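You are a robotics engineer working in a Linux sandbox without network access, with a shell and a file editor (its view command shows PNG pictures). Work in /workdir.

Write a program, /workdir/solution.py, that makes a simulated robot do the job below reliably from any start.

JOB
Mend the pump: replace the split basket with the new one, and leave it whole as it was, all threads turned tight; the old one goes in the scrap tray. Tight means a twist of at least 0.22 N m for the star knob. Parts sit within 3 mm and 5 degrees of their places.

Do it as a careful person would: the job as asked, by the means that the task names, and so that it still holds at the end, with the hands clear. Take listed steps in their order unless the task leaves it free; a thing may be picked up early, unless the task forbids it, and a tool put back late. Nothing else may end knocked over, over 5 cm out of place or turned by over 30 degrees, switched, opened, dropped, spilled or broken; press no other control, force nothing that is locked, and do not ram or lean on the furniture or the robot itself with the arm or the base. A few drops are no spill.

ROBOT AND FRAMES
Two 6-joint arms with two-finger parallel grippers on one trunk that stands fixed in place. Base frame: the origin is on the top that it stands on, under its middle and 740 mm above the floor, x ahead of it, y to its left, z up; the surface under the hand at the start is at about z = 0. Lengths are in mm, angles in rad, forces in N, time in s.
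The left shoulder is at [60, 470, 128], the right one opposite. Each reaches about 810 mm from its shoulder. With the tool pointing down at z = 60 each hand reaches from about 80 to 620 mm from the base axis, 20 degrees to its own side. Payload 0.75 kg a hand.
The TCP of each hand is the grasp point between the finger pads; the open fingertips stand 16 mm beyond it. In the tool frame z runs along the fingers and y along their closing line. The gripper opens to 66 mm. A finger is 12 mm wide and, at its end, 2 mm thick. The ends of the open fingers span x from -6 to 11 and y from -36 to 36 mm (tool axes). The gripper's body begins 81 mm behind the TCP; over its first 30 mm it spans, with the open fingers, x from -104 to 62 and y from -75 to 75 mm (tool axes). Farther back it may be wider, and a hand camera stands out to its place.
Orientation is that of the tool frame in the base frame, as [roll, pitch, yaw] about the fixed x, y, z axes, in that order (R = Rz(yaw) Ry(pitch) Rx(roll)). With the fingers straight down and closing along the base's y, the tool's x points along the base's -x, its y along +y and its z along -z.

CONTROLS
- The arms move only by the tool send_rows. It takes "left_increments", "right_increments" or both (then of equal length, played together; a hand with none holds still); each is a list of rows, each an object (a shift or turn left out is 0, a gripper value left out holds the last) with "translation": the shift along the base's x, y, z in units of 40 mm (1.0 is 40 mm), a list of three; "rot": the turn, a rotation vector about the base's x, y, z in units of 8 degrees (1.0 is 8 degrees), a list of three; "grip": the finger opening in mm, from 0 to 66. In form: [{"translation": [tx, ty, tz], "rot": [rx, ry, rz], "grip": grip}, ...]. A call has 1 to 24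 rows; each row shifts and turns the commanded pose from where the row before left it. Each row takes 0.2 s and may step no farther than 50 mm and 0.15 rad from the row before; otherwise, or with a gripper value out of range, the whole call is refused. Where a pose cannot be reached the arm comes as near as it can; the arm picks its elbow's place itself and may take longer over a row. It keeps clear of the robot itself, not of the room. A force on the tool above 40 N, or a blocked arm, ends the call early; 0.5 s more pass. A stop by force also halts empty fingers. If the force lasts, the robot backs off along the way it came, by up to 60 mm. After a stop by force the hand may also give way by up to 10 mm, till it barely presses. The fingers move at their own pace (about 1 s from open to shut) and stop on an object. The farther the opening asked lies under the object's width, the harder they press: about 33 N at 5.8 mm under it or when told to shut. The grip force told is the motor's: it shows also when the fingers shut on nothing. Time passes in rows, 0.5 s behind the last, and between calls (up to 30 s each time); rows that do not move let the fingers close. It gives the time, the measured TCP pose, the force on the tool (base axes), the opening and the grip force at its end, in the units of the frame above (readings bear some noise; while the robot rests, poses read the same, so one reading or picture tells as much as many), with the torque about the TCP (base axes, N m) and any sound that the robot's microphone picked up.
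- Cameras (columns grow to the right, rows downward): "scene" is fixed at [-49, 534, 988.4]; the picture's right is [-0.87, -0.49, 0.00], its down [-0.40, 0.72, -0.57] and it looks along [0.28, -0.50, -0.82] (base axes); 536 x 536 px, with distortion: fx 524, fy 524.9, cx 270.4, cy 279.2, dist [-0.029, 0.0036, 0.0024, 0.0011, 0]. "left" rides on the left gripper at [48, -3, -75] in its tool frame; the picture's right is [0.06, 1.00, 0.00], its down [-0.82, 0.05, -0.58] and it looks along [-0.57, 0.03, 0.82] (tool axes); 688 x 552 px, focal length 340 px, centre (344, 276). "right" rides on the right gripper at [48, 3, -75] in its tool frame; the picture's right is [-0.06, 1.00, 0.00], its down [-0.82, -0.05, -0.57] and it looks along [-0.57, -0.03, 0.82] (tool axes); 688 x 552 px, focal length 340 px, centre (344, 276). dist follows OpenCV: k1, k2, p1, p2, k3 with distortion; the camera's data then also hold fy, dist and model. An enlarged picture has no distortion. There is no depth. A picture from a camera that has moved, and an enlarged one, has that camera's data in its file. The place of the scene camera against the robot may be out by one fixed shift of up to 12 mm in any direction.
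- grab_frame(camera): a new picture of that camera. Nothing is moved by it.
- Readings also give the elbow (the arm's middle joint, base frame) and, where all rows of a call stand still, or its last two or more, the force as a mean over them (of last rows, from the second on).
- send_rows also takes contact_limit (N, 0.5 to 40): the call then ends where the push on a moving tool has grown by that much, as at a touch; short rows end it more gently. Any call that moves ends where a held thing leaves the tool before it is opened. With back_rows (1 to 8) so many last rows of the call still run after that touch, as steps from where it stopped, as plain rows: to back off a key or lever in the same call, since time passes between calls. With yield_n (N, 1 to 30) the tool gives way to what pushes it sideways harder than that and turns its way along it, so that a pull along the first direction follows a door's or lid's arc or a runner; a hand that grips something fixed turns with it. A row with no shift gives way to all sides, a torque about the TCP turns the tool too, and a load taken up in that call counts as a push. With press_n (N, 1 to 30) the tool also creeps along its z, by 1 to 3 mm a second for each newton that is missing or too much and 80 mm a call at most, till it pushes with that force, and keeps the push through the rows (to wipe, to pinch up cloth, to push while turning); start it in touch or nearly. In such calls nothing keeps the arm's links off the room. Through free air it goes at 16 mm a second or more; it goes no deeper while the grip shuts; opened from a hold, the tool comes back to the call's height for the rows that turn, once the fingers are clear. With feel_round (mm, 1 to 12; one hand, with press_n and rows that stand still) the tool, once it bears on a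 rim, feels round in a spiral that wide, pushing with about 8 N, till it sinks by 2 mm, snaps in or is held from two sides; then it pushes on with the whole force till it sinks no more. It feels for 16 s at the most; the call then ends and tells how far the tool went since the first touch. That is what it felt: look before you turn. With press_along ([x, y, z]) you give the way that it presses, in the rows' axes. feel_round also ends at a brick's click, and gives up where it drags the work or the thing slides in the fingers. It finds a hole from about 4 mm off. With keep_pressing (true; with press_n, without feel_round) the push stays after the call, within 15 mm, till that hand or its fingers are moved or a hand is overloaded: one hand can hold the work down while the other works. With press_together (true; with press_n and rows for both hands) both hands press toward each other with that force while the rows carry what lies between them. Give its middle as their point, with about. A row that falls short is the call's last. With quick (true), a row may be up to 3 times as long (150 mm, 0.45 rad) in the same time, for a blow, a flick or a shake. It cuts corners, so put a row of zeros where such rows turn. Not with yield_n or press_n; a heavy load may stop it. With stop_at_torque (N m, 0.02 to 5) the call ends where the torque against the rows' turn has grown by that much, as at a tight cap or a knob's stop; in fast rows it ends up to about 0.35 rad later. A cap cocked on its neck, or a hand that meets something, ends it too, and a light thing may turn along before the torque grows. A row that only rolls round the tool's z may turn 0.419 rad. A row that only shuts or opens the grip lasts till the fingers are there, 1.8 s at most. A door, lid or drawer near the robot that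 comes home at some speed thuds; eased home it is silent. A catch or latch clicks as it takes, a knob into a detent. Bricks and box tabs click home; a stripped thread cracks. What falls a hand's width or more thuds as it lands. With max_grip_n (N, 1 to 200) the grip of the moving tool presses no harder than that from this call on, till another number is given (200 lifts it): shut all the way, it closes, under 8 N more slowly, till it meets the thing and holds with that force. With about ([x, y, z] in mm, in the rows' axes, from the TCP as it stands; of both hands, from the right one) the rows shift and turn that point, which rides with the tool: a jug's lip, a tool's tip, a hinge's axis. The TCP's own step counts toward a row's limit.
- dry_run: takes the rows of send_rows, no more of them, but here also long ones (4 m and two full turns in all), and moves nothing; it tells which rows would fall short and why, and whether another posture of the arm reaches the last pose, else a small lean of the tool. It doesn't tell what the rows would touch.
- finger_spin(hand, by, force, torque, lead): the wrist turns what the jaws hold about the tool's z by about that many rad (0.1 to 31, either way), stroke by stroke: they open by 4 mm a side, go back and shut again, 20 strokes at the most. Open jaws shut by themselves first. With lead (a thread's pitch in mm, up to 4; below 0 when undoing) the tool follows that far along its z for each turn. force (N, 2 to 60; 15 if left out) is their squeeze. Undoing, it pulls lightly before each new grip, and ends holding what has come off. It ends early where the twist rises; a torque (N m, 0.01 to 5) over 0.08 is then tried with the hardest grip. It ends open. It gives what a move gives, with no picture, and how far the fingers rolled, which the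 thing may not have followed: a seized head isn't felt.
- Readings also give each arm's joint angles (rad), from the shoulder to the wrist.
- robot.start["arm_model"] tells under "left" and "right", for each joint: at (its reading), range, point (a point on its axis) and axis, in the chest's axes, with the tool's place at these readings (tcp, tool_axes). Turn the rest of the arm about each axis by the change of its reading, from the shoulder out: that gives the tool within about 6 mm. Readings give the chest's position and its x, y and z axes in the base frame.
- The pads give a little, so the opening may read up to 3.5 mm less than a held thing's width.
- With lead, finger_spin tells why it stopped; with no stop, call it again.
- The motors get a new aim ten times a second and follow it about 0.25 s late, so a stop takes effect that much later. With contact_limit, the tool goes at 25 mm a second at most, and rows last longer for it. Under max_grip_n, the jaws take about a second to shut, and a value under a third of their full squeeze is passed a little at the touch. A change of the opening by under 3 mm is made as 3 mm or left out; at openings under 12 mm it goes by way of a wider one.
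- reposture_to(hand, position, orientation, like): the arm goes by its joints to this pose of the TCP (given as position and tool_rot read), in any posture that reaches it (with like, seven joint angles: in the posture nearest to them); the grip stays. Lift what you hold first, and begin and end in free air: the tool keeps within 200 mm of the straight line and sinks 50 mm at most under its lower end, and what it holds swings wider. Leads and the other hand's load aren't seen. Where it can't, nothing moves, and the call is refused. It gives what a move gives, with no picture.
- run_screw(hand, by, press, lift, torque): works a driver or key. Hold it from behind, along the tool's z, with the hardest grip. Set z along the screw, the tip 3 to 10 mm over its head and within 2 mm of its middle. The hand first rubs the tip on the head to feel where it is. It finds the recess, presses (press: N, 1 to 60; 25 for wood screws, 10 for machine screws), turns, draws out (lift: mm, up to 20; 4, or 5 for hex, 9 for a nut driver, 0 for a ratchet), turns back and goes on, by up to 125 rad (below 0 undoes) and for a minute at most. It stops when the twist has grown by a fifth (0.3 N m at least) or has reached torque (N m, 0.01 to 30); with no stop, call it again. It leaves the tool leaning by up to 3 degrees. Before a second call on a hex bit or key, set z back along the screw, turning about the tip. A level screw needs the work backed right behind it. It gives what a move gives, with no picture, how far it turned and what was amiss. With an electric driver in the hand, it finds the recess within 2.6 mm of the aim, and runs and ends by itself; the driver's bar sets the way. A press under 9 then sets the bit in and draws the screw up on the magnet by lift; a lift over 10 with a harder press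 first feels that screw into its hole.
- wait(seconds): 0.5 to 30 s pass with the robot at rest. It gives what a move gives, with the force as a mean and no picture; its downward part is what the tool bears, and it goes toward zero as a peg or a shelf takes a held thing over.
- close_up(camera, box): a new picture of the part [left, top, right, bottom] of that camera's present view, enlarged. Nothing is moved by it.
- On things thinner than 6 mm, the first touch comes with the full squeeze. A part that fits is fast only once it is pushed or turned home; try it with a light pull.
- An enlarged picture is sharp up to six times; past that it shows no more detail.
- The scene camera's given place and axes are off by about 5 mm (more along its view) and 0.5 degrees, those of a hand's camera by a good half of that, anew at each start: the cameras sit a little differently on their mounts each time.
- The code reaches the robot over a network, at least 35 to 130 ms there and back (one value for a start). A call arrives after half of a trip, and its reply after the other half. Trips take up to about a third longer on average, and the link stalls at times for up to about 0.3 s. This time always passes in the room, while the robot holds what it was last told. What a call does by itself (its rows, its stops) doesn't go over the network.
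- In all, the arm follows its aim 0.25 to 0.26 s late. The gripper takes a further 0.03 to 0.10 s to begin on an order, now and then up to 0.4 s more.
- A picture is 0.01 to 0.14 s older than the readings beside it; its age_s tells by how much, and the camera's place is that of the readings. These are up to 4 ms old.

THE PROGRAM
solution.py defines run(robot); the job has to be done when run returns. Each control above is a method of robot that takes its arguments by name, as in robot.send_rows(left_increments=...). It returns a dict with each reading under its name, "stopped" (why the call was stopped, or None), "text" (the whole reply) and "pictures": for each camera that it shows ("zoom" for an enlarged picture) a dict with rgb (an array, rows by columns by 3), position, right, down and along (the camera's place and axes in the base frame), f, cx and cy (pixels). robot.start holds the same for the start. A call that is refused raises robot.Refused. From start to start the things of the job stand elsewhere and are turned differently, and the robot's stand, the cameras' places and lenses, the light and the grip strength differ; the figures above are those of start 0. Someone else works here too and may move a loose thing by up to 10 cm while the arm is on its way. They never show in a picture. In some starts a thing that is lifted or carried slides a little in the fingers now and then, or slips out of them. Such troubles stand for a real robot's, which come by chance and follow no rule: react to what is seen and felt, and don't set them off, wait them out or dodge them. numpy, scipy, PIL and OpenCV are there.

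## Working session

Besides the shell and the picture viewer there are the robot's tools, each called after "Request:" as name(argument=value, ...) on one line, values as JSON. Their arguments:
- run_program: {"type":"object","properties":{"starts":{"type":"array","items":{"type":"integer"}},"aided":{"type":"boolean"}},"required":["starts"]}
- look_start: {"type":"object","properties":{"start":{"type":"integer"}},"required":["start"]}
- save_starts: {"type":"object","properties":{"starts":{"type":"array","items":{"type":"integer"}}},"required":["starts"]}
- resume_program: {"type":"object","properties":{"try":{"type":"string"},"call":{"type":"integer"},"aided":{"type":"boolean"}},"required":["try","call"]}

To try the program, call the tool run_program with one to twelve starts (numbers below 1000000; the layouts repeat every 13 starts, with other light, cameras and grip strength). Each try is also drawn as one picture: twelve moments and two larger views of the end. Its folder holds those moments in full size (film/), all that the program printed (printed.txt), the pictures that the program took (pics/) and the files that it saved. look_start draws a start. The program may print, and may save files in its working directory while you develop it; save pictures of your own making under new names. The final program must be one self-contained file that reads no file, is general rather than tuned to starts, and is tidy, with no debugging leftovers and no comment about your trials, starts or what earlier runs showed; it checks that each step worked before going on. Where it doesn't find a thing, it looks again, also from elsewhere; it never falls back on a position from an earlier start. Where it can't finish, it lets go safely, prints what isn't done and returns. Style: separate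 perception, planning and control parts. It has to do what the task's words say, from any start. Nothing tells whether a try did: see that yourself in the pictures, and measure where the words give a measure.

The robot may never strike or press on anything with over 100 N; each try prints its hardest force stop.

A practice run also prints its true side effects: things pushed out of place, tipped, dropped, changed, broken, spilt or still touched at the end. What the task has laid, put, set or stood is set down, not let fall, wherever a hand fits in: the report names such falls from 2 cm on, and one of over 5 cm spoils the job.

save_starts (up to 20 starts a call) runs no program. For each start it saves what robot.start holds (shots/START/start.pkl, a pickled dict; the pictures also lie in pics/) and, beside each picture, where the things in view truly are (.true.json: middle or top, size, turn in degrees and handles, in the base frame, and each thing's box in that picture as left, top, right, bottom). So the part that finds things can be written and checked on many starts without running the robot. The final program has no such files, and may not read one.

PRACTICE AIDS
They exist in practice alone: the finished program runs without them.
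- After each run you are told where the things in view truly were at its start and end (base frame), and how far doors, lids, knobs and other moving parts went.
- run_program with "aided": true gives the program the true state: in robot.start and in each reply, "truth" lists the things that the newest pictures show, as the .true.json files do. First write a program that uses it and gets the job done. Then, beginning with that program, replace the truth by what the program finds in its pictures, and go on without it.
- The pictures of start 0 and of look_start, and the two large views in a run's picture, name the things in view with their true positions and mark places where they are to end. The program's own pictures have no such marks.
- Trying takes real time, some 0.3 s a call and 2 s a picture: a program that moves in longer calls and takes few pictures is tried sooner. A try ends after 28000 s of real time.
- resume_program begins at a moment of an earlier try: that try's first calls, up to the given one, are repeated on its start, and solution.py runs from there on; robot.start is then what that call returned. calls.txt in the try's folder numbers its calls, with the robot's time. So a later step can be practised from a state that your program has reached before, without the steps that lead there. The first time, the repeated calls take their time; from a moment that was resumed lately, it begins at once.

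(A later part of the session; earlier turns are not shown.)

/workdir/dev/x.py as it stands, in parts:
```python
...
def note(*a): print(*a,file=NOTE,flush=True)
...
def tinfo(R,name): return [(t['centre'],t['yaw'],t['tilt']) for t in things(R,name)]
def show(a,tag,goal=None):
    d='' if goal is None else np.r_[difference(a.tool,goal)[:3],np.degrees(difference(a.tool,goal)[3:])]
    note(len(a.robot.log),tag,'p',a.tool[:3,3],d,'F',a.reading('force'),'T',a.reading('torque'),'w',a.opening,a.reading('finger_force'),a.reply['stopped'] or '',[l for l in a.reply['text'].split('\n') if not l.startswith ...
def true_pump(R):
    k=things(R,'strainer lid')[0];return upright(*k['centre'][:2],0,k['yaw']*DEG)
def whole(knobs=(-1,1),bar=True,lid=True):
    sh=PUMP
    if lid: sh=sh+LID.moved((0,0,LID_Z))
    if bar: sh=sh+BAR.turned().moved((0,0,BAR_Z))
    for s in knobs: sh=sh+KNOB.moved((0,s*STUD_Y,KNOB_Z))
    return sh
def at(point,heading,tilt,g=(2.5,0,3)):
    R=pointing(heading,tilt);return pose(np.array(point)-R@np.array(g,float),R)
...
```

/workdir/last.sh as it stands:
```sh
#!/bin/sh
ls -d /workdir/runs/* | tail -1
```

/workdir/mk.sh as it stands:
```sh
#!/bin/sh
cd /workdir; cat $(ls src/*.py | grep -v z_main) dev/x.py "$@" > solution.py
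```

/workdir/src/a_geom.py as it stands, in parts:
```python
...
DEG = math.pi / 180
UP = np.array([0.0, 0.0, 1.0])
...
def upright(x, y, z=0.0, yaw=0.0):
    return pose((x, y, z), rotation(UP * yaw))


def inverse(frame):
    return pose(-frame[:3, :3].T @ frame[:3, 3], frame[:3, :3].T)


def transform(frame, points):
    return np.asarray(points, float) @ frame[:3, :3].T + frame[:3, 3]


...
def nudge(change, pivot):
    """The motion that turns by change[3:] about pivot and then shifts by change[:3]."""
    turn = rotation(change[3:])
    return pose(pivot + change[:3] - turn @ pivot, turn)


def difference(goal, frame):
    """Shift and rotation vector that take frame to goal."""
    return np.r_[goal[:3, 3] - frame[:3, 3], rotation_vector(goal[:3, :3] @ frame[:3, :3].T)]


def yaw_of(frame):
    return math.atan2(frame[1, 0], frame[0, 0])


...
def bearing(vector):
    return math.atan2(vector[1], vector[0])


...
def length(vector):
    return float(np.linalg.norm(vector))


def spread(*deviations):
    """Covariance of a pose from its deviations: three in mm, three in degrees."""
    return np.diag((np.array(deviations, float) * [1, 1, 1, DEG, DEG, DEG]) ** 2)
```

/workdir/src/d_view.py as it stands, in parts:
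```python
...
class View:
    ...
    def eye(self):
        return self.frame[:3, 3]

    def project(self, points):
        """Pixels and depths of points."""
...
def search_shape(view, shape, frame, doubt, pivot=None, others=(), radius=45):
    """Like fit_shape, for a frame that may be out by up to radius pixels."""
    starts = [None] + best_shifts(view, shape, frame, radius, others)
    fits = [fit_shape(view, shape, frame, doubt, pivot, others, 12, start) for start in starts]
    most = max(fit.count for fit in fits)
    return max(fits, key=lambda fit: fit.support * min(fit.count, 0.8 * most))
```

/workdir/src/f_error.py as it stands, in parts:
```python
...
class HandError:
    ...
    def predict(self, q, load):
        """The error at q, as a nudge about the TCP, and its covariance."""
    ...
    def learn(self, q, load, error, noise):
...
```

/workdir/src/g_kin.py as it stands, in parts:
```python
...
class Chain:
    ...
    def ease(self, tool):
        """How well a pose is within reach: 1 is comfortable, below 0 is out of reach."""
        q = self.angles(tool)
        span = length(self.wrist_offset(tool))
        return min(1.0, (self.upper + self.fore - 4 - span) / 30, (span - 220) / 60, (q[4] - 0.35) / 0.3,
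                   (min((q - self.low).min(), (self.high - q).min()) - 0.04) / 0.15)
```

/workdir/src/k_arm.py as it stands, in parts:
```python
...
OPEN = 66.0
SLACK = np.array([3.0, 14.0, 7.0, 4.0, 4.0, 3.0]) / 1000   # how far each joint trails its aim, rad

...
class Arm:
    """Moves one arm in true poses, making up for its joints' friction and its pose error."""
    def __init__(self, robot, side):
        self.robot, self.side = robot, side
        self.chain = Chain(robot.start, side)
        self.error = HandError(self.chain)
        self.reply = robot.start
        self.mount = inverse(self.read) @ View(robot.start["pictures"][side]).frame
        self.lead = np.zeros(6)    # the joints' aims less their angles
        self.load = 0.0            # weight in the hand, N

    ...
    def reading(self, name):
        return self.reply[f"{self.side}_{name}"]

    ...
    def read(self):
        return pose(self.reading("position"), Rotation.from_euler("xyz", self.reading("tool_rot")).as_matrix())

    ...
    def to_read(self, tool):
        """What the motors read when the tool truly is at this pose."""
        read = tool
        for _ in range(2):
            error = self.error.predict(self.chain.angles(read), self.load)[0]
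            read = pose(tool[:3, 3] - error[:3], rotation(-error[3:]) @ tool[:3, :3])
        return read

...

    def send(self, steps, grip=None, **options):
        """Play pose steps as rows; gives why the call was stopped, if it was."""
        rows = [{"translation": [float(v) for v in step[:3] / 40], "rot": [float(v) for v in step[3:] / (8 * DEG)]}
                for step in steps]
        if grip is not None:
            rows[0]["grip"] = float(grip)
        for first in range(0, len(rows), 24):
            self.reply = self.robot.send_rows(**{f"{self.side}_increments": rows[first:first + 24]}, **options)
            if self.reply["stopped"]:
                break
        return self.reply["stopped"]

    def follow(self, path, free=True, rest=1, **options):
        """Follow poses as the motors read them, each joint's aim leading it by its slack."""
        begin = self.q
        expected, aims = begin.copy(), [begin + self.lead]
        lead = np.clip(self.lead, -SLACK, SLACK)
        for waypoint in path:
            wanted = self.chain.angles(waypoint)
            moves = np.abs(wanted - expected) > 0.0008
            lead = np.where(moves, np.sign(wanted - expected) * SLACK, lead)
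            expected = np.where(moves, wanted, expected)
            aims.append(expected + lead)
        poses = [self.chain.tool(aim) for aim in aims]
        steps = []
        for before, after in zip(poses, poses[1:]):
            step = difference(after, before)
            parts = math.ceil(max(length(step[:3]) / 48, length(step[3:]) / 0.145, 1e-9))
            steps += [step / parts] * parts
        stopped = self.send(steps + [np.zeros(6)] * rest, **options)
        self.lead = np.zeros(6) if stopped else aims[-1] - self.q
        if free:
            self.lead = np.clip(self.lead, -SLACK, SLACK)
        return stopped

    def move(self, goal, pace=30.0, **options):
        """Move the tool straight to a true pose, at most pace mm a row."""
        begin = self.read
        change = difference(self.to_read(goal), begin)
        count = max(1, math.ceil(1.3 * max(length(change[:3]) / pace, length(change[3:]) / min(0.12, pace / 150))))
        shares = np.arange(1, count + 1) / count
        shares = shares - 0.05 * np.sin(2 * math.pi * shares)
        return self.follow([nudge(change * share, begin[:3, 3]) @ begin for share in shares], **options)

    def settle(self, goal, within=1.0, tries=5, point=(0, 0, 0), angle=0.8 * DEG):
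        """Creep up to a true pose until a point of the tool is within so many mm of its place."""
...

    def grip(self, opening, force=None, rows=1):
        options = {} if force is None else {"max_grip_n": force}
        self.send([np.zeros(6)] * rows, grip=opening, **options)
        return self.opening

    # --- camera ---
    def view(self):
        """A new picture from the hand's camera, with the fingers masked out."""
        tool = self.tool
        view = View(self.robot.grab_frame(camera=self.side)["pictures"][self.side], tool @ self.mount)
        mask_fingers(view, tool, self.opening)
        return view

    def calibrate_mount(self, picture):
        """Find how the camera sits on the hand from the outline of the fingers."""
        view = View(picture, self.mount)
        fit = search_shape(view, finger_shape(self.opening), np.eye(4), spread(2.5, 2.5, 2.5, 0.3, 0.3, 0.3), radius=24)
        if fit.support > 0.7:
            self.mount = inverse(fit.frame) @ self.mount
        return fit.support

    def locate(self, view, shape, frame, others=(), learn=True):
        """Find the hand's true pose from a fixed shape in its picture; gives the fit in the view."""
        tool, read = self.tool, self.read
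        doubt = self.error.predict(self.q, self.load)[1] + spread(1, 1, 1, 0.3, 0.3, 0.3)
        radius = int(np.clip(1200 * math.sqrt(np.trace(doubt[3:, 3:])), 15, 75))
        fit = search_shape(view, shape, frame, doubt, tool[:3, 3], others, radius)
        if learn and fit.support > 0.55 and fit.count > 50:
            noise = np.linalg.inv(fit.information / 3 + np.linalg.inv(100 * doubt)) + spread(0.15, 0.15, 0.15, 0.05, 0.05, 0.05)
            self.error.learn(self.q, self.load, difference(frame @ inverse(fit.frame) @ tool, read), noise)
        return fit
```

```bash
cd /workdir; cat $(./last.sh)/notes.txt | sed 's/  */ /g'
```

```text
left hand would fall short: row 2 (row 2: joint 5 at its end (1 is at the shoulder); short by 784.0 mm and 0.0 rad; no clear posture reaches the last pose from here)
repost 1.6 [ 1.6 -0.3 3.6 2.3 3.5 -6.8] [ 1. 0.2 0. 1. -0. 1.7 0. ]
1 [-6.4 32.3 7.2 -0.6 -9.5 -3.3] [-3.1 40.1 -3.8 -2.1 -0.6 -2.5] [-0.9 39.7 -0.7 -4.6 -7.8 -5.1]
-1 [-0.8 1.3 14. 8.7 6.8 -0.7] [-1.5 1.3 19.4 2.9 2.1 -0.6] [-1.2 -1.7 26.5 0.1 -4. -2.1]
1 [-1.5 39.3 -1.7 -5. 1.5 -0.9] [-6.1 25.6 15.3 -3.7 -9.8 -7.4] [-4.5 29.3 12.2 -4.4 -9.2 -6.7]
-1 [ 1.9 -3.5 20.2 0.5 1.6 1.9] [ 2.6 7.4 3.8 5.1 10.5 4.1] [ 0.8 2.6 10.6 6.7 8.6 0.8]
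roll 19.3 None [-0.3 7.8 3.8 -1.2 5.3 -7.1]
roll 23.2 None [-1. 7. 6.2 -2.9 0.5 7. ]
roll 25.6 None [-0.6 7. 6.5 -0. 2.3 -6.3]
joint 0 [-1.8 -2.3 -2.5 -3.6 -1.5 -2.1 -0.1 1.9 3.8 5.7 7.3 6.8 3.4 5.1]
joint 3 [-3.6 0.1 -2.3 -4.3 -2.9 -4.9 -3.4 -1.4 0.7 2.7 4.9 7.3 0.6 2.6]
joint 4 [ -6.1 -7.5 -10. -5. -3.9 -5.4 3. 5.2 8.2 11. 12.8 11.7 13.9 3.9]
repost 72.2 [-5.1 31.7 -4.3 0.7 5.7 1.6] [ 0.5 -0.1 0. 2. 0. 1.2 -0. ]
1 [-3. 29.7 -4.7 -0.6 0.2 -3. ] [-5.5 26.5 -2.1 -0.6 -3.7 -7.2] [ 2.1 26.4 0.7 -4.6 -4.7 0.2]
-1 [2.4 4.2 8.8 1.9 3. 2.3] [-2. -6.8 16.2 5.4 3.4 -1.9] [ 4.4 -2.5 13.6 1.8 5.9 3.7]
1 [-0.1 26.5 2.9 -8.1 -6.1 -0.7] [-3.6 25.5 1.4 -2.3 -6.3 -3. ] [-4.6 25. -0.9 -1.9 -0.7 -3.8]
-1 [-2.4 -2.4 13.7 1.5 5. -1.3] [ 3.6 -3.5 12.8 5.5 4.5 -0.3] [ 5.6 1.6 9.1 1.9 10.2 5.8]
roll 89.7 None [-0.9 2.7 7.4 2.1 0.7 -8.7]
roll 93.6 None [ 1.2 4.4 5.6 -2.9 2. 9. ]
roll 96.0 None [ 0.8 5. 5. -1.7 1.1 -0.6]
joint 0 [ 1.9 0. -2. -0.8 -1.8 0.9 3.1 5.1 6.8 5.6 7.1 4.7 6.4 3.9]
joint 3 [-3.7 -2.2 -4.2 -6.2 -1.8 -3.8 -1.8 0.2 2.2 4.2 7.3 -1.7 0.3 2.3]
joint 4 [-2.4 -4.5 -6.9 -7.1 -9.5 -8.8 -1.2 2.4 4.8 7.6 5.3 7.7 7. 9. ]
```

```bash
cd /workdir
python3 - <<'E'
p='/workdir/src/k_arm.py';s=open(p).read()
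s=s.replace('''SLACK = np.array([3.0, 14.0, 7.0, 4.0, 4.0, 3.0]) / 1000   # how far each joint trails its aim, rad''','''SLACK = np.array([2.0, 13.0, 5.5, 2.5, 3.5, 3.0]) / 1000   # how far each joint trails its aim, rad
STILL = np.zeros(6)''')
s=s.replace('''        self.lead = np.zeros(6)    # the joints' aims less their angles
''','''        self.aim = self.read       # the commanded pose
        self.due = self.q          # the joint angles that the aim should give in free air
        self.sag = np.array([0.0, 15.0, 8.0, 0.0, 0.0, 0.0]) / 1000
''')
a=s.index('    def send(');b=s.index('    def move(')
s=s[:a]+'''    def send(self, steps, grip=None, **options):
        """Play pose steps as rows, after a row that sets the grip; gives why it was stopped, if it was."""
        rows = [{"translation": [float(v) for v in step[:3] / 40], "rot": [float(v) for v in step[3:] / (8 * DEG)]}
                for step in steps]
        if grip is not None:
            rows.insert(0, {"grip": float(grip)})
        for step in steps:
            self.aim = nudge(step, self.aim[:3, 3]) @ self.aim
        for first in range(0, len(rows), 24):
            self.reply = self.robot.send_rows(**{f"{self.side}_increments": rows[first:first + 24]}, **options)
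            if self.reply["stopped"]:
                self.aim, self.due = self.read, self.q
                break
        return self.reply["stopped"]

    def sync(self):
        """Give the arm an absolute aim where it is, so that the commanded pose is known."""
        aim = self.chain.tool(self.q - self.sag)
        angles = Rotation.from_matrix(aim[:3, :3]).as_euler("xyz")
        try:
            self.reply = self.robot.reposture_to(hand=self.side, position=[float(v) for v in aim[:3, 3]],
                                                 orientation=[float(v) for v in angles],
                                                 like=list(self.reading("joint angles")))
        except self.robot.Refused:
            return
        self.aim, self.due = aim, self.q

    def follow(self, path, free=True, rest=1, **options):
        """Follow poses as the motors read them, each joint's aim leading it by its slack.

        In free air the sag of the joints is learnt from where they end.
        """
        due, aim = (self.q if free else self.due), self.chain.angles(self.aim)
        before, steps, driven = self.aim, [], np.zeros(6, bool)
        for waypoint in path:
            wanted = self.chain.angles(waypoint)
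            moves = np.abs(wanted - due) > 0.0008
            aim = np.where(moves, wanted - self.sag + np.sign(wanted - due) * SLACK, aim)
            due, driven = np.where(moves, wanted, due), driven | moves
            after = self.chain.tool(aim)
            step = difference(after, before)
            parts = math.ceil(max(length(step[:3]) / 48, length(step[3:]) / 0.145, 1e-9))
            steps += [step / parts] * parts
            before = after
        self.due = due
        stopped = self.send(steps + [STILL] * rest, **options)
        if free and not stopped:
            self.sag += 0.7 * np.clip(self.q - due, -0.02, 0.02) * driven
        return stopped

    def roll(self, angle, pace=0.41, **options):
        """Turn the wrist alone about the tool's z."""
        count = max(1, math.ceil(abs(angle) / pace))
        self.due = self.due + np.r_[np.zeros(5), angle]
        return self.send([np.r_[np.zeros(3), self.aim[:3, 2] * angle / count]] * count, **options)

'''+s[b:]
s=s.replace('''    def grip(self, opening, force=None, rows=1):
        options = {} if force is None else {"max_grip_n": force}
        self.send([np.zeros(6)] * rows, grip=opening, **options)
        return self.opening
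''','''    def grip(self, opening, force=200):
        self.send([], grip=opening, max_grip_n=force)
        return self.opening
''')
a=s.index('    def locate(')
s=s[:a]+'''    def locate(self, view, shape, frame, drift=(0.0, 0.0), others=(), learn=True):
        """Fit an upright shape in the hand's picture.

        drift (mm, degrees) is how far the thing may lie from frame on its level. What is
        seen is shared between the thing's place and the hand's error. Gives the thing's
        new frame and the fit, or None for the frame where it was not found.
        """
        tool, pivot = self.tool, self.tool[:3, 3]
        own = self.error.predict(self.q, self.load)[1] + spread(0.3, 0.3, 0.3, 0.1, 0.1, 0.1)
        lever = np.eye(6)
        lever[:3, 3:] = np.cross(np.eye(3), pivot - frame[:3, 3]).T
        loose = lever @ spread(drift[0], drift[0], 0, 0, 0, drift[1]) @ lever.T
        depth = max(80.0, view.project(transform(frame, shape.edges[:, :3].mean(0)))[1])
        radius = 1000 * math.sqrt(np.trace(own[3:, 3:])) + 1000 * math.sqrt(np.trace((own + loose)[:3, :3]) / 3) / depth
        fit = search_shape(view, shape, frame, 2 * own + loose, pivot, others, int(np.clip(radius, 12, 90)))
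        if fit.support < 0.55 or fit.count < 30:
            return None, fit
        noise = np.linalg.inv(fit.information / 3 + np.linalg.inv(100 * (own + loose)))
        noise += spread(0.15, 0.15, 0.15, 0.05, 0.05, 0.05)
        seen = difference(fit.frame @ inverse(frame) @ tool, tool)
        moved = nudge(loose @ np.linalg.solve(own + loose + noise, seen), pivot) @ frame
        if learn:
            self.error.learn(self.q, self.load, difference(frame @ inverse(fit.frame) @ tool, self.read), noise + loose)
        return upright(moved[0, 3], moved[1, 3], frame[2, 3], yaw_of(moved)), fit
'''
open(p,'w').write(s)
E
cat > dev/e7.py <<'E'
def main(R):
    a=Arm(R,'left');note('mount',a.calibrate_mount(R.start['pictures']['left']));a.sync()
    F=true_pump(R);K=transform(F,(0,84,244));tilt=16*DEG;G=(0,0,5)
    head=bearing(K-a.chain.shoulder)
    a.move(at((250,300,380),head,tilt))
    for dz,t in((70,35),(35,22)):
        g=at(K+UP*dz,head,t*DEG,G);a.move(g);show(a,'hover',g)
        f=a.locate(a.view(),whole(),F)[1];note(f.support,f.count,a.error.predict(a.q,0)[0]*[1,1,1,57,57,57],a.chain.ease(g))
    a.grip(54);g=at(K,head,tilt,G);a.move(g,pace=8);show(a,'down',g);a.locate(a.view(),whole(),F)
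    for i in range(4):a.move(g,pace=12);show(a,'settle',g)
    a.grip(0,20);show(a,'grip',g)
    x=0
    for dx in(3,3,3,3,3,-3,-3,-3,-3,-3,-3,-3,-3,-3,10,10):
        x+=dx;gg=at(K,head+x*DEG,tilt,G);a.follow([a.to_read(gg)],free=False);show(a,f'x={x}',gg);note(tinfo(R,'star knob')[1])
        if a.reading('torque')[2]>.45:note('enough')
    a.grip(54);a.settle(g)
    a.roll(2.7);a.due=a.q
    for n in range(7):
        a.roll(-5.4,grip=0,max_grip_n=5);show(a,'stroke',None);note(tinfo(R,'star knob'))
        a.roll(5.4,grip=54)
        K=K+UP*1.07;g=at(K,head,tilt,G)@upright(0,0,0,2.7);show(a,'back',g);a.settle(g,1.5,2)
    a.view()
E
./mk.sh dev/e7.py
```

```text
(no output)
```

Request:
run_program(starts=[8], aided=true)

```text
start 8: the program ran to its end; ended at 156 s after 67 calls; force stops 0; side effects: none; picture: runs/010_start8/film.png
truly, at the start (base frame, mm): pool pump middle [261.0, -70.0, 117.0], turned -90.0 degrees; new basket middle [76.0, -212.0, 64.0], turned 17.0 degrees; strainer lid middle [261.0, 3.0, 184.0], turned -90.0 degrees; clamp bar middle [261.0, 3.0, 216.0], turned 0.0 degrees; star knob middle [177.0, 3.0, 237.0], turned -90.0 degrees; star knob middle [345.0, 3.0, 237.0], turned -90.0 degrees; split basket middle [261.0, 3.0, 117.0], turned -90.0 degrees; scrap tray top [250.0, 235.0, 4.0], turned -90.0 degrees; leaflet middle [463.0, 339.0, 133.0], turned -87.0 degrees; garden sliding door middle [417.0, 813.0, 394.0], slid to 1250.0 (shut 0.0, open 1250.0); scrap tray middle [250.0, 235.0, 18.0], turned -90.0 degrees
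truly, at the end (base frame, mm): pool pump middle [315.0, -54.0, 117.0], turned -90.0 degrees; new basket middle [76.0, -212.0, 64.0], turned 17.0 degrees; strainer lid middle [316.0, 18.0, 184.0], turned -90.0 degrees; clamp bar middle [316.0, 20.0, 216.0], turned 0.0 degrees; star knob middle [231.0, 18.0, 237.0], turned -90.0 degrees; star knob middle [399.0, 19.0, 239.0], turned 15.0 degrees; split basket middle [315.0, 18.0, 117.0], turned -88.0 degrees; scrap tray middle [250.0, 235.0, 18.0], turned -90.0 degrees; leaflet middle [463.0, 339.0, 133.0], turned -87.0 degrees
truly, parts that move: garden sliding door slides from 0 (shut) to 1250 (open) mm: 1250 at the start, 1250 to 1250 on the way, 1250 at the end
```

```bash
cd /workdir; cat $(./last.sh)/notes.txt | sed 's/  */ /g; s/\.0,/,/g' | cut -c1-150
```

```text
mount 0.9365079365079365
3 hover p [344.9 5.9 315.2] [ 1.4 0.5 -2.9 0.3 0.2 0.2] F [-3, 6.2, -3.2] T [0.05, 0.1, 0.0] w 66.0 0.2 
0.48 125 [0. 0. 0. 0. 0. 0.] 1.0
5 hover p [344. 4.3 282.1] [-0. -0.3 -1.5 0.1 -0. -0.2] F [-4.3, 8.1, -4.8] T [-0.08, -0.03, 0.01] w 66.0 0.0 
0.8137254901960784 204 [-1.9 -5.2 2.5 1.4 -4.2 -2.1] 0.6976934363485346
8 down p [343.8 3.4 249.4] [-0.5 -0.8 0.6 -0.2 -0.1 -0.3] F [-3.6, 4.2, -2.7] T [-0.06, -0.1, -0.03] w 54.0 0.1 
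10 settle p [346.1 4.5 246.7] [ 1.9 0.4 -2.1 0.3 -0. 0.1] F [-4.4, 6.6, -4.5] T [-0.1, 0.01, -0.05] w 54.0 0.2 
11 settle p [343.9 5. 246.4] [-0.4 0.8 -2.4 0.4 0.7 0.4] F [-2.8, 2.4, -4.2] T [-0.08, -0.08, 0.03] w 54.0 0.0 
12 settle p [344.9 3.7 245.9] [ 0.6 -0.4 -2.9 0.4 0.2 0.1] F [-1.8, 2.4, -2.6] T [-0.09, -0.05, 0.01] w 54.0 0.1 
13 settle p [344.6 3. 246.4] [ 0.3 -1.1 -2.4 0.1 0. -0.2] F [4.8, -6.9, 2.3] T [0.08, 0.02, -0.01] w 54.0 0.0 
14 grip p [344.6 3.5 245.9] [ 0.4 -0.6 -2.9 0.2 0.1 -0.2] F [4.6, -4.7, 0.1] T [0.1, 0.07, -0.01] w 38.5 18.9 
15 x=3 p [344.6 3.6 246. ] [ 0.3 -0.5 -2.8 0.2 -0.1 -0.2] F [2.3, -1.9, -1.5] T [-0.26, 0.19, -0.07] w 38.5 18.9 
([345, 3, 237.0], -87, 0)
16 x=6 p [344.7 3.6 246. ] [ 0.5 -0.5 -2.8 0.2 -0. -0.7] F [-3.2, 4.5, -3.4] T [-0.1, -0.11, -0.11] w 38.5 18.9 
([345, 3, 237.0], -85, 0)
17 x=9 p [344.7 3.6 245.9] [ 0.6 -0.5 -2.9 0.4 0.1 -0.7] F [0.6, -0.9, 0.3] T [0.08, 0.01, -0.16] w 38.5 18.7 
([345, 3, 237.0], -82, 0)
18 x=12 p [344.6 3.7 246. ] [ 0.5 -0.3 -2.8 0.4 0.1 -0.4] F [-1.9, 5.7, -4.1] T [-0.09, -0.09, -0.12] w 38.5 18.5 
([345, 3, 237.0], -78, 0)
19 x=15 p [344.6 3.7 246. ] [ 0.6 -0.3 -2.8 0.4 0.1 -0.5] F [-2.4, 5.1, -4.5] T [-0.05, -0.12, -0.08] w 38.5 18.9 
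([345, 3, 237.0], -75, 0)
20 x=12 p [344.5 3.7 245.9] [ 0.4 -0.3 -2.9 0.2 0. 0.4] F [4.6, -6.8, 2.9] T [0.18, 0.01, 0.11] w 38.5 19.2 
([345, 3, 237.0], -78, 0)
21 x=9 p [344.6 3.7 246. ] [ 0.5 -0.4 -2.8 0.2 0. 0.4] F [1.8, -3.5, -7.3] T [-0.01, -0.06, 0.12] w 38.5 19.0 
([345, 3, 237.0], -81, 0)
22 x=6 p [344.6 3.7 246. ] [ 0.4 -0.4 -2.8 0.3 0.1 0.3] F [5.8, -8.4, -1.0] T [0.1, -0.06, 0.13] w 38.5 19.3 
([345, 3, 237.0], -84, 0)
23 x=3 p [344.6 3.7 246. ] [ 0.3 -0.4 -2.8 -0. -0. 0.5] F [6.2, -9.5, 3.4] T [0.17, -0.04, 0.14] w 38.5 18.6 
([345, 3, 237.0], -86, 0)
24 x=0 p [344.6 3.9 245.7] [ 0.3 -0.2 -3.1 0. -0. 0.1] F [6.1, -9.9, 0.9] T [0.16, -0.06, 0.08] w 38.5 18.7 
([345, 3, 237.0], -90, 0)
25 x=-3 p [343.8 3.9 246.5] [-0.5 -0.4 -2.3 0.1 -0.1 0.4] F [-1.6, 0.2, -11.3] T [-0.16, -0.02, 0.17] w 38.5 18.5 
([345, 3, 238.0], -92, 0)
26 x=-6 p [343.4 3.9 246.8] [-1. -0.4 -2. 0.2 -0.2 0.3] F [2, -2.6, 0.3] T [0.14, -0.01, 0.12] w 38.5 19.0 
([344, 3, 238.0], -96, 0)
27 x=-9 p [343.6 3.8 246.7] [-0.9 -0.5 -2.1 0.1 -0.1 0.1] F [-1, 1.5, -4.3] T [-0.12, -0.16, 0.13] w 38.5 18.9 
([344, 3, 238.0], -99, 0)
28 x=-12 p [343.9 3.9 246.6] [-0.7 -0.4 -2.2 -0. -0.1 0.6] F [2.5, -4.3, 0.6] T [0.07, 0.01, 0.15] w 38.5 19.0 
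([345, 3, 238.0], -101, 0)
29 x=-2 p [344.4 4.2 245.8] [ 0. -0. -3. -0.1 -0.2 -0.1] F [7.5, -10.1, 2.5] T [-0.07, 0.38, -0.11] w 38.5 18.5 
([345, 3, 237.0], -92, 0)
30 x=8 p [344.3 4.2 246. ] [ 0.2 0.1 -2.8 0.1 0.1 -0.4] F [-0.9, 3, -2.8] T [-0.22, 0.05, -0.09] w 38.5 18.7 
([345, 3, 237.0], -82, 0)
37 stroke p [347.8 6.9 242.1] F [-2, 1.9, -2.3] T [-0.08, -0.06, -0.01] w 28.3 3.1 stopped in row 9 (left hand): the held thing left the tool; the com
[([194, 5, 237.0], -94, 0), ([361, -8, 238.0], 62, 0)]
38 back p [360.2 12.5 275.6] [ 16. 8.3 25.7 1.9 -6.2 -16.6] F [7.8, -3.6, 15.7] T [-0.45, 0.47, 0.54] w 53.9 0.0 
43 stroke p [339.9 6.4 265.2] F [-2.9, 4.6, -4.1] T [-0.04, -0.02, -0.01] w 0.0 0.1 
[([212, 10, 237.0], -89, 0), ([380, 14, 238.0], 97, 0)]
44 back p [342. 7.6 264.7] [-2.3 3.4 13.8 -2. 5. 18. ] F [-3.1, 5.7, -2.9] T [-0.06, 0, 0.0] w 54.0 0.1 
47 stroke p [343. 8.2 266.3] F [-5.3, 7.2, -4.6] T [-0.07, -0.05, 0.01] w 0.0 5.5 
[([225, 17, 237.0], -92, 0), ([393, 11, 238.0], -162, 0)]
48 back p [344.3 9.1 265.8] [-0. 4.9 13.8 -2.4 4.5 17.1] F [-4.5, 7.1, -3.9] T [-0.07, -0.03, -0.01] w 53.7 0.0 
51 stroke p [338.8 6.6 271.9] F [-3.6, 4.9, -3.0] T [-0.01, -0.02, -0.03] w 0.0 9.2 
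[([228, 19, 237.0], -93, 0), ([395, 10, 239.0], -96, 0)]
52 back p [341.4 7.2 272.5] [-2.9 3. 19.4 -3.4 3.6 15.2] F [-5.1, 7.4, -5.2] T [-0.07, -0.04, -0.02] w 53.7 0.0 
55 stroke p [341.2 3.1 255.7] F [-1.5, 0.9, 0.0] T [0.07, 0.05, -0.01] w 0.0 9.3 
[([228, 19, 237.0], -93, 0), ([395, 10, 239.0], -96, 0)]
56 back p [343.6 4. 255.6] [-0.7 -0.2 1.4 -2.1 3.4 13.9] F [-4.2, 6.5, -4.0] T [-0.11, -0.03, 0.0] w 54.1 0.1 
59 stroke p [341.4 6.3 266. ] F [-2.1, 3.6, -1.6] T [0.01, -0.04, 0.01] w 0.0 5.3 
[([229, 19, 237.0], -93, 0), ([396, 11, 239.0], -47, 0)]
60 back p [343.5 8.6 266.5] [-0.7 4.4 11.3 -3.1 2.4 12.3] F [-4.2, 7.6, -5.0] T [-0.1, -0.03, 0.0] w 53.5 0.0 
63 stroke p [341.8 3.7 252.2] F [-5.4, 8.8, -5.5] T [-0.05, -0.11, 0.01] w 0.0 10.7 
[([229, 19, 237.0], -93, 0), ([396, 11, 239.0], -38, 0)]
64 back p [343.6 4.8 252.7] [-0.7 0.7 -3.6 -1.3 2.6 10.6] F [-4.5, 7.5, -4.6] T [-0.09, -0.03, 0.03] w 54.1 0.0 
```

```bash
cd /workdir; ls; wc -l src/* dev/*; cat mk.sh last.sh
```

```text
dev
last.sh
mk.sh
pics
runs
shots
solution.py
src
start0
tools
   82 src/a_geom.py
  122 src/b_shape.py
   26 src/c_parts.py
  198 src/d_view.py
   26 src/e_hand.py
   60 src/f_error.py
   77 src/g_kin.py
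  181 src/k_arm.py
   54 dev/bundle.py
   23 dev/dbg.py
   19 dev/e1.py
   21 dev/e2.py
   17 dev/e3.py
   21 dev/e4.py
   38 dev/e5.py
   25 dev/e6.py
   22 dev/e7.py
    3 dev/env.py
   27 dev/kin.py
   17 dev/pm.py
   37 dev/x.py
   43 dev/xlib.py
 1139 total
#!/bin/sh
cd /workdir; cat $(ls src/*.py | grep -v z_main) dev/x.py "$@" > solution.py
#!/bin/sh
ls -d /workdir/runs/* | tail -1
```

```bash
cd /workdir; cat src/a_geom.py src/b_shape.py src/c_parts.py
```

```text
import math
from dataclasses import dataclass, field

import cv2
import numpy as np
from scipy.spatial.transform import Rotation

# =============================================================================
# Geometry.  Poses are 4 x 4 matrices; lengths are in mm, angles in rad.
# =============================================================================

DEG = math.pi / 180
UP = np.array([0.0, 0.0, 1.0])


def rotation(vector):
    return Rotation.from_rotvec(vector).as_matrix()


def rotation_vector(matrix):
    return Rotation.from_matrix(matrix).as_rotvec()


def pose(position=(0, 0, 0), axes=None):
    result = np.eye(4)
    result[:3, 3] = position
    if axes is not None:
        result[:3, :3] = axes
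    return result


def upright(x, y, z=0.0, yaw=0.0):
    return pose((x, y, z), rotation(UP * yaw))


def inverse(frame):
    return pose(-frame[:3, :3].T @ frame[:3, 3], frame[:3, :3].T)


def transform(frame, points):
    return np.asarray(points, float) @ frame[:3, :3].T + frame[:3, 3]


def shifted(frame, shift):
    return pose(frame[:3, 3] + shift, frame[:3, :3])


def nudge(change, pivot):
    """The motion that turns by change[3:] about pivot and then shifts by change[:3]."""
    turn = rotation(change[3:])
    return pose(pivot + change[:3] - turn @ pivot, turn)


def difference(goal, frame):
    """Shift and rotation vector that take frame to goal."""
    return np.r_[goal[:3, 3] - frame[:3, 3], rotation_vector(goal[:3, :3] @ frame[:3, :3].T)]


def yaw_of(frame):
    return math.atan2(frame[1, 0], frame[0, 0])


def lean_of(frame):
    return math.acos(min(1.0, frame[2, 2]))


def bearing(vector):
    return math.atan2(vector[1], vector[0])


def wrap(angle, period=2 * math.pi):
    return (angle + period / 2) % period - period / 2


def length(vector):
    return float(np.linalg.norm(vector))


def spread(*deviations):
    """Covariance of a pose from its deviations: three in mm, three in degrees."""
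    return np.diag((np.array(deviations, float) * [1, 1, 1, DEG, DEG, DEG]) ** 2)


# =============================================================================
# Perception: shapes made of edges and solids
# =============================================================================

ANY, BRIGHT, DARK, RED, YELLOW = range(5)   # how a face differs from what lies past its edge


@dataclass
class Shape:
    """Edges to look for, and the solids that hide what is behind them.

    An edge point is a row: position (3), tangent (3), direction off its face (3), cue.
    """
    edges: np.ndarray = field(default_factory=lambda: np.zeros((0, 10)))
    cylinders: list = field(default_factory=list)   # (x, y, radius, bottom, top)
    boxes: list = field(default_factory=list)       # (low corner, high corner)
    columns: list = field(default_factory=list)     # cylinders with a cue for their outline

    def __add__(self, other):
        return Shape(np.vstack([self.edges, other.edges]), self.cylinders + other.cylinders,
                     self.boxes + other.boxes, self.columns + other.columns)

    def moved(self, shift):
        x, y, z = shift
        edges = self.edges.copy()
        edges[:, :3] += shift

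        def move(c):
            return (c[0] + x, c[1] + y, c[2], c[3] + z, c[4] + z) + tuple(c[5:])
        return Shape(edges, [move(c) for c in self.cylinders],
                     [(np.add(low, shift), np.add(high, shift)) for low, high in self.boxes],
                     [move(c) for c in self.columns])

    def turned(self):
        """The shape turned by a quarter turn about its z axis."""
        edges = self.edges.copy()
        for first in (0, 3, 6):
            edges[:, first], edges[:, first + 1] = -self.edges[:, first + 1], self.edges[:, first]

        def turn(c):
            return (-c[1], c[0]) + tuple(c[2:])
        return Shape(edges, [turn(c) for c in self.cylinders],
                     [(np.array([-high[1], low[0], low[2]]), np.array([-low[1], high[0], high[2]]))
                      for low, high in self.boxes], [turn(c) for c in self.columns])

    def edges_from(self, eye):
        """All edge points, with the outlines of the columns as seen from eye."""
        rows = [self.edges]
        for x, y, radius, bottom, top, cue in self.columns:
            distance = math.hypot(eye[0] - x, eye[1] - y)
            if distance < 2 * radius:
                continue
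            for side in (-1, 1):
                angle = math.atan2(eye[1] - y, eye[0] - x) + side * math.acos(radius / distance)
                out = np.array([math.cos(angle), math.sin(angle), 0.0])
                foot = np.array([x, y, 0.0]) + radius * out
                rows.append(line(foot + UP * bottom, foot + UP * top, out, cue, 2.5).edges)
        return np.vstack(rows)

    def hides(self, eye, points, slack=0.8):
        """Which points lie behind the solids, seen from eye (all in the shape's frame)."""
        ray = eye - points
        ray[np.abs(ray) < 1e-9] = 1e-9
        hidden = np.zeros(len(points), bool)

        def slab(axis, low, high):
            a, b = (low - points[:, axis]) / ray[:, axis], (high - points[:, axis]) / ray[:, axis]
            return np.minimum(a, b), np.maximum(a, b)

        def crossed(spans):
            enter = np.max([s[0] for s in spans], axis=0)
            leave = np.min([s[1] for s in spans], axis=0)
            return (np.maximum(enter, 0) < np.minimum(leave, 1))

        for x, y, radius, bottom, top in self.cylinders:
            offset = points[:, :2] - (x, y)
            a = (ray[:, :2] ** 2).sum(1)
            b = (offset * ray[:, :2]).sum(1)
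            root = np.sqrt(np.maximum(b * b - a * ((offset ** 2).sum(1) - (radius - slack) ** 2), 0))
            hidden |= crossed([((-b - root) / a, (-b + root) / a), slab(2, bottom + slack, top - slack)])
        for low, high in self.boxes:
            hidden |= crossed([slab(i, low[i] + slack, high[i] - slack) for i in range(3)])
        return hidden


def curve(points, tangents, outs, cue):
    rows = np.zeros((len(points), 10))
    rows[:, :3], rows[:, 3:6], rows[:, 6:9], rows[:, 9] = points, tangents, outs, cue
    return Shape(rows)


def line(start, end, out, cue, step=4.0):
    start, end = np.array(start, float), np.array(end, float)
    count = max(2, round(length(end - start) / step))
    share = (np.arange(count)[:, None] + 0.5) / count
    return curve(start + share * (end - start), (end - start) / length(end - start), out, cue)


def ring(radius, z, cue, count, centre=(0, 0), hole=False):
    """A level circle: the outer edge of a face, or with hole its inner edge."""
    angle = (np.arange(count) + 0.5) * 2 * math.pi / count
    out = np.c_[np.cos(angle), np.sin(angle), np.zeros(count)]
    return curve(radius * out + (*centre, z), np.cross(UP, out), -out if hole else out, cue)


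def rectangle(half_x, half_y, z, cue, step=4.0, corner=0.0):
    shape = Shape()
    for s in (-1, 1):
        shape += line((s * half_x, corner - half_y, z), (s * half_x, half_y - corner, z), (s, 0, 0), cue, step)
        shape += line((corner - half_x, s * half_y, z), (half_x - corner, s * half_y, z), (0, s, 0), cue, step)
    return shape


def cylinder(radius, bottom, top, centre=(0, 0), cue=None):
    solid = (*centre, radius, bottom, top)
    return Shape(cylinders=[solid], columns=[] if cue is None else [solid + (cue,)])


def box(low, high):
    return Shape(boxes=[(np.array(low, float), np.array(high, float))])


# =============================================================================
# Perception: the parts.  Each frame lies in the middle of the part's underside;
# the pump's lies on the table under the strainer pot, x toward the motor.
# =============================================================================

STUD_Y = 84.0
BASKET_Z, LID_Z, BAR_Z, KNOB_Z = 53.0, 158.0, 209.0, 223.0


def star(z):
    def outline(a):
        return (18.43 + 1.52 * np.cos(6 * a))[:, None] * np.c_[np.cos(a), np.sin(a), np.zeros(len(a))]
    angle = (np.arange(60) + 0.5) * math.pi / 30
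    tangent = outline(angle + 1e-3) - outline(angle - 1e-3)
    tangent /= np.linalg.norm(tangent, axis=1)[:, None]
    return curve(outline(angle) + UP * z, tangent, np.cross(tangent, UP), RED)


KNOB = star(26.9) + star(15.1) + cylinder(18, 14, 27.5) + cylinder(10.7, 0, 13, cue=RED)
BAR = rectangle(100, 13, 14, ANY, 5) + box((-100, -13, 0), (100, 13, 14))
LID = (ring(65.9, 13.4, ANY, 72) + ring(47.9, 13.4, ANY, 48) + cylinder(66, 6, 13.4) + cylinder(40, 13, 29)
       + cylinder(17.6, 32, 51, cue=ANY))
PUMP = (ring(27, 174.4, BRIGHT, 36, (97.9, 0)) + ring(16.7, 174.4, BRIGHT, 24, (97.9, 0), hole=True)
        + cylinder(6.5, 175, 209, (0, STUD_Y), ANY) + cylinder(6.5, 175, 209, (0, -STUD_Y), ANY))
```

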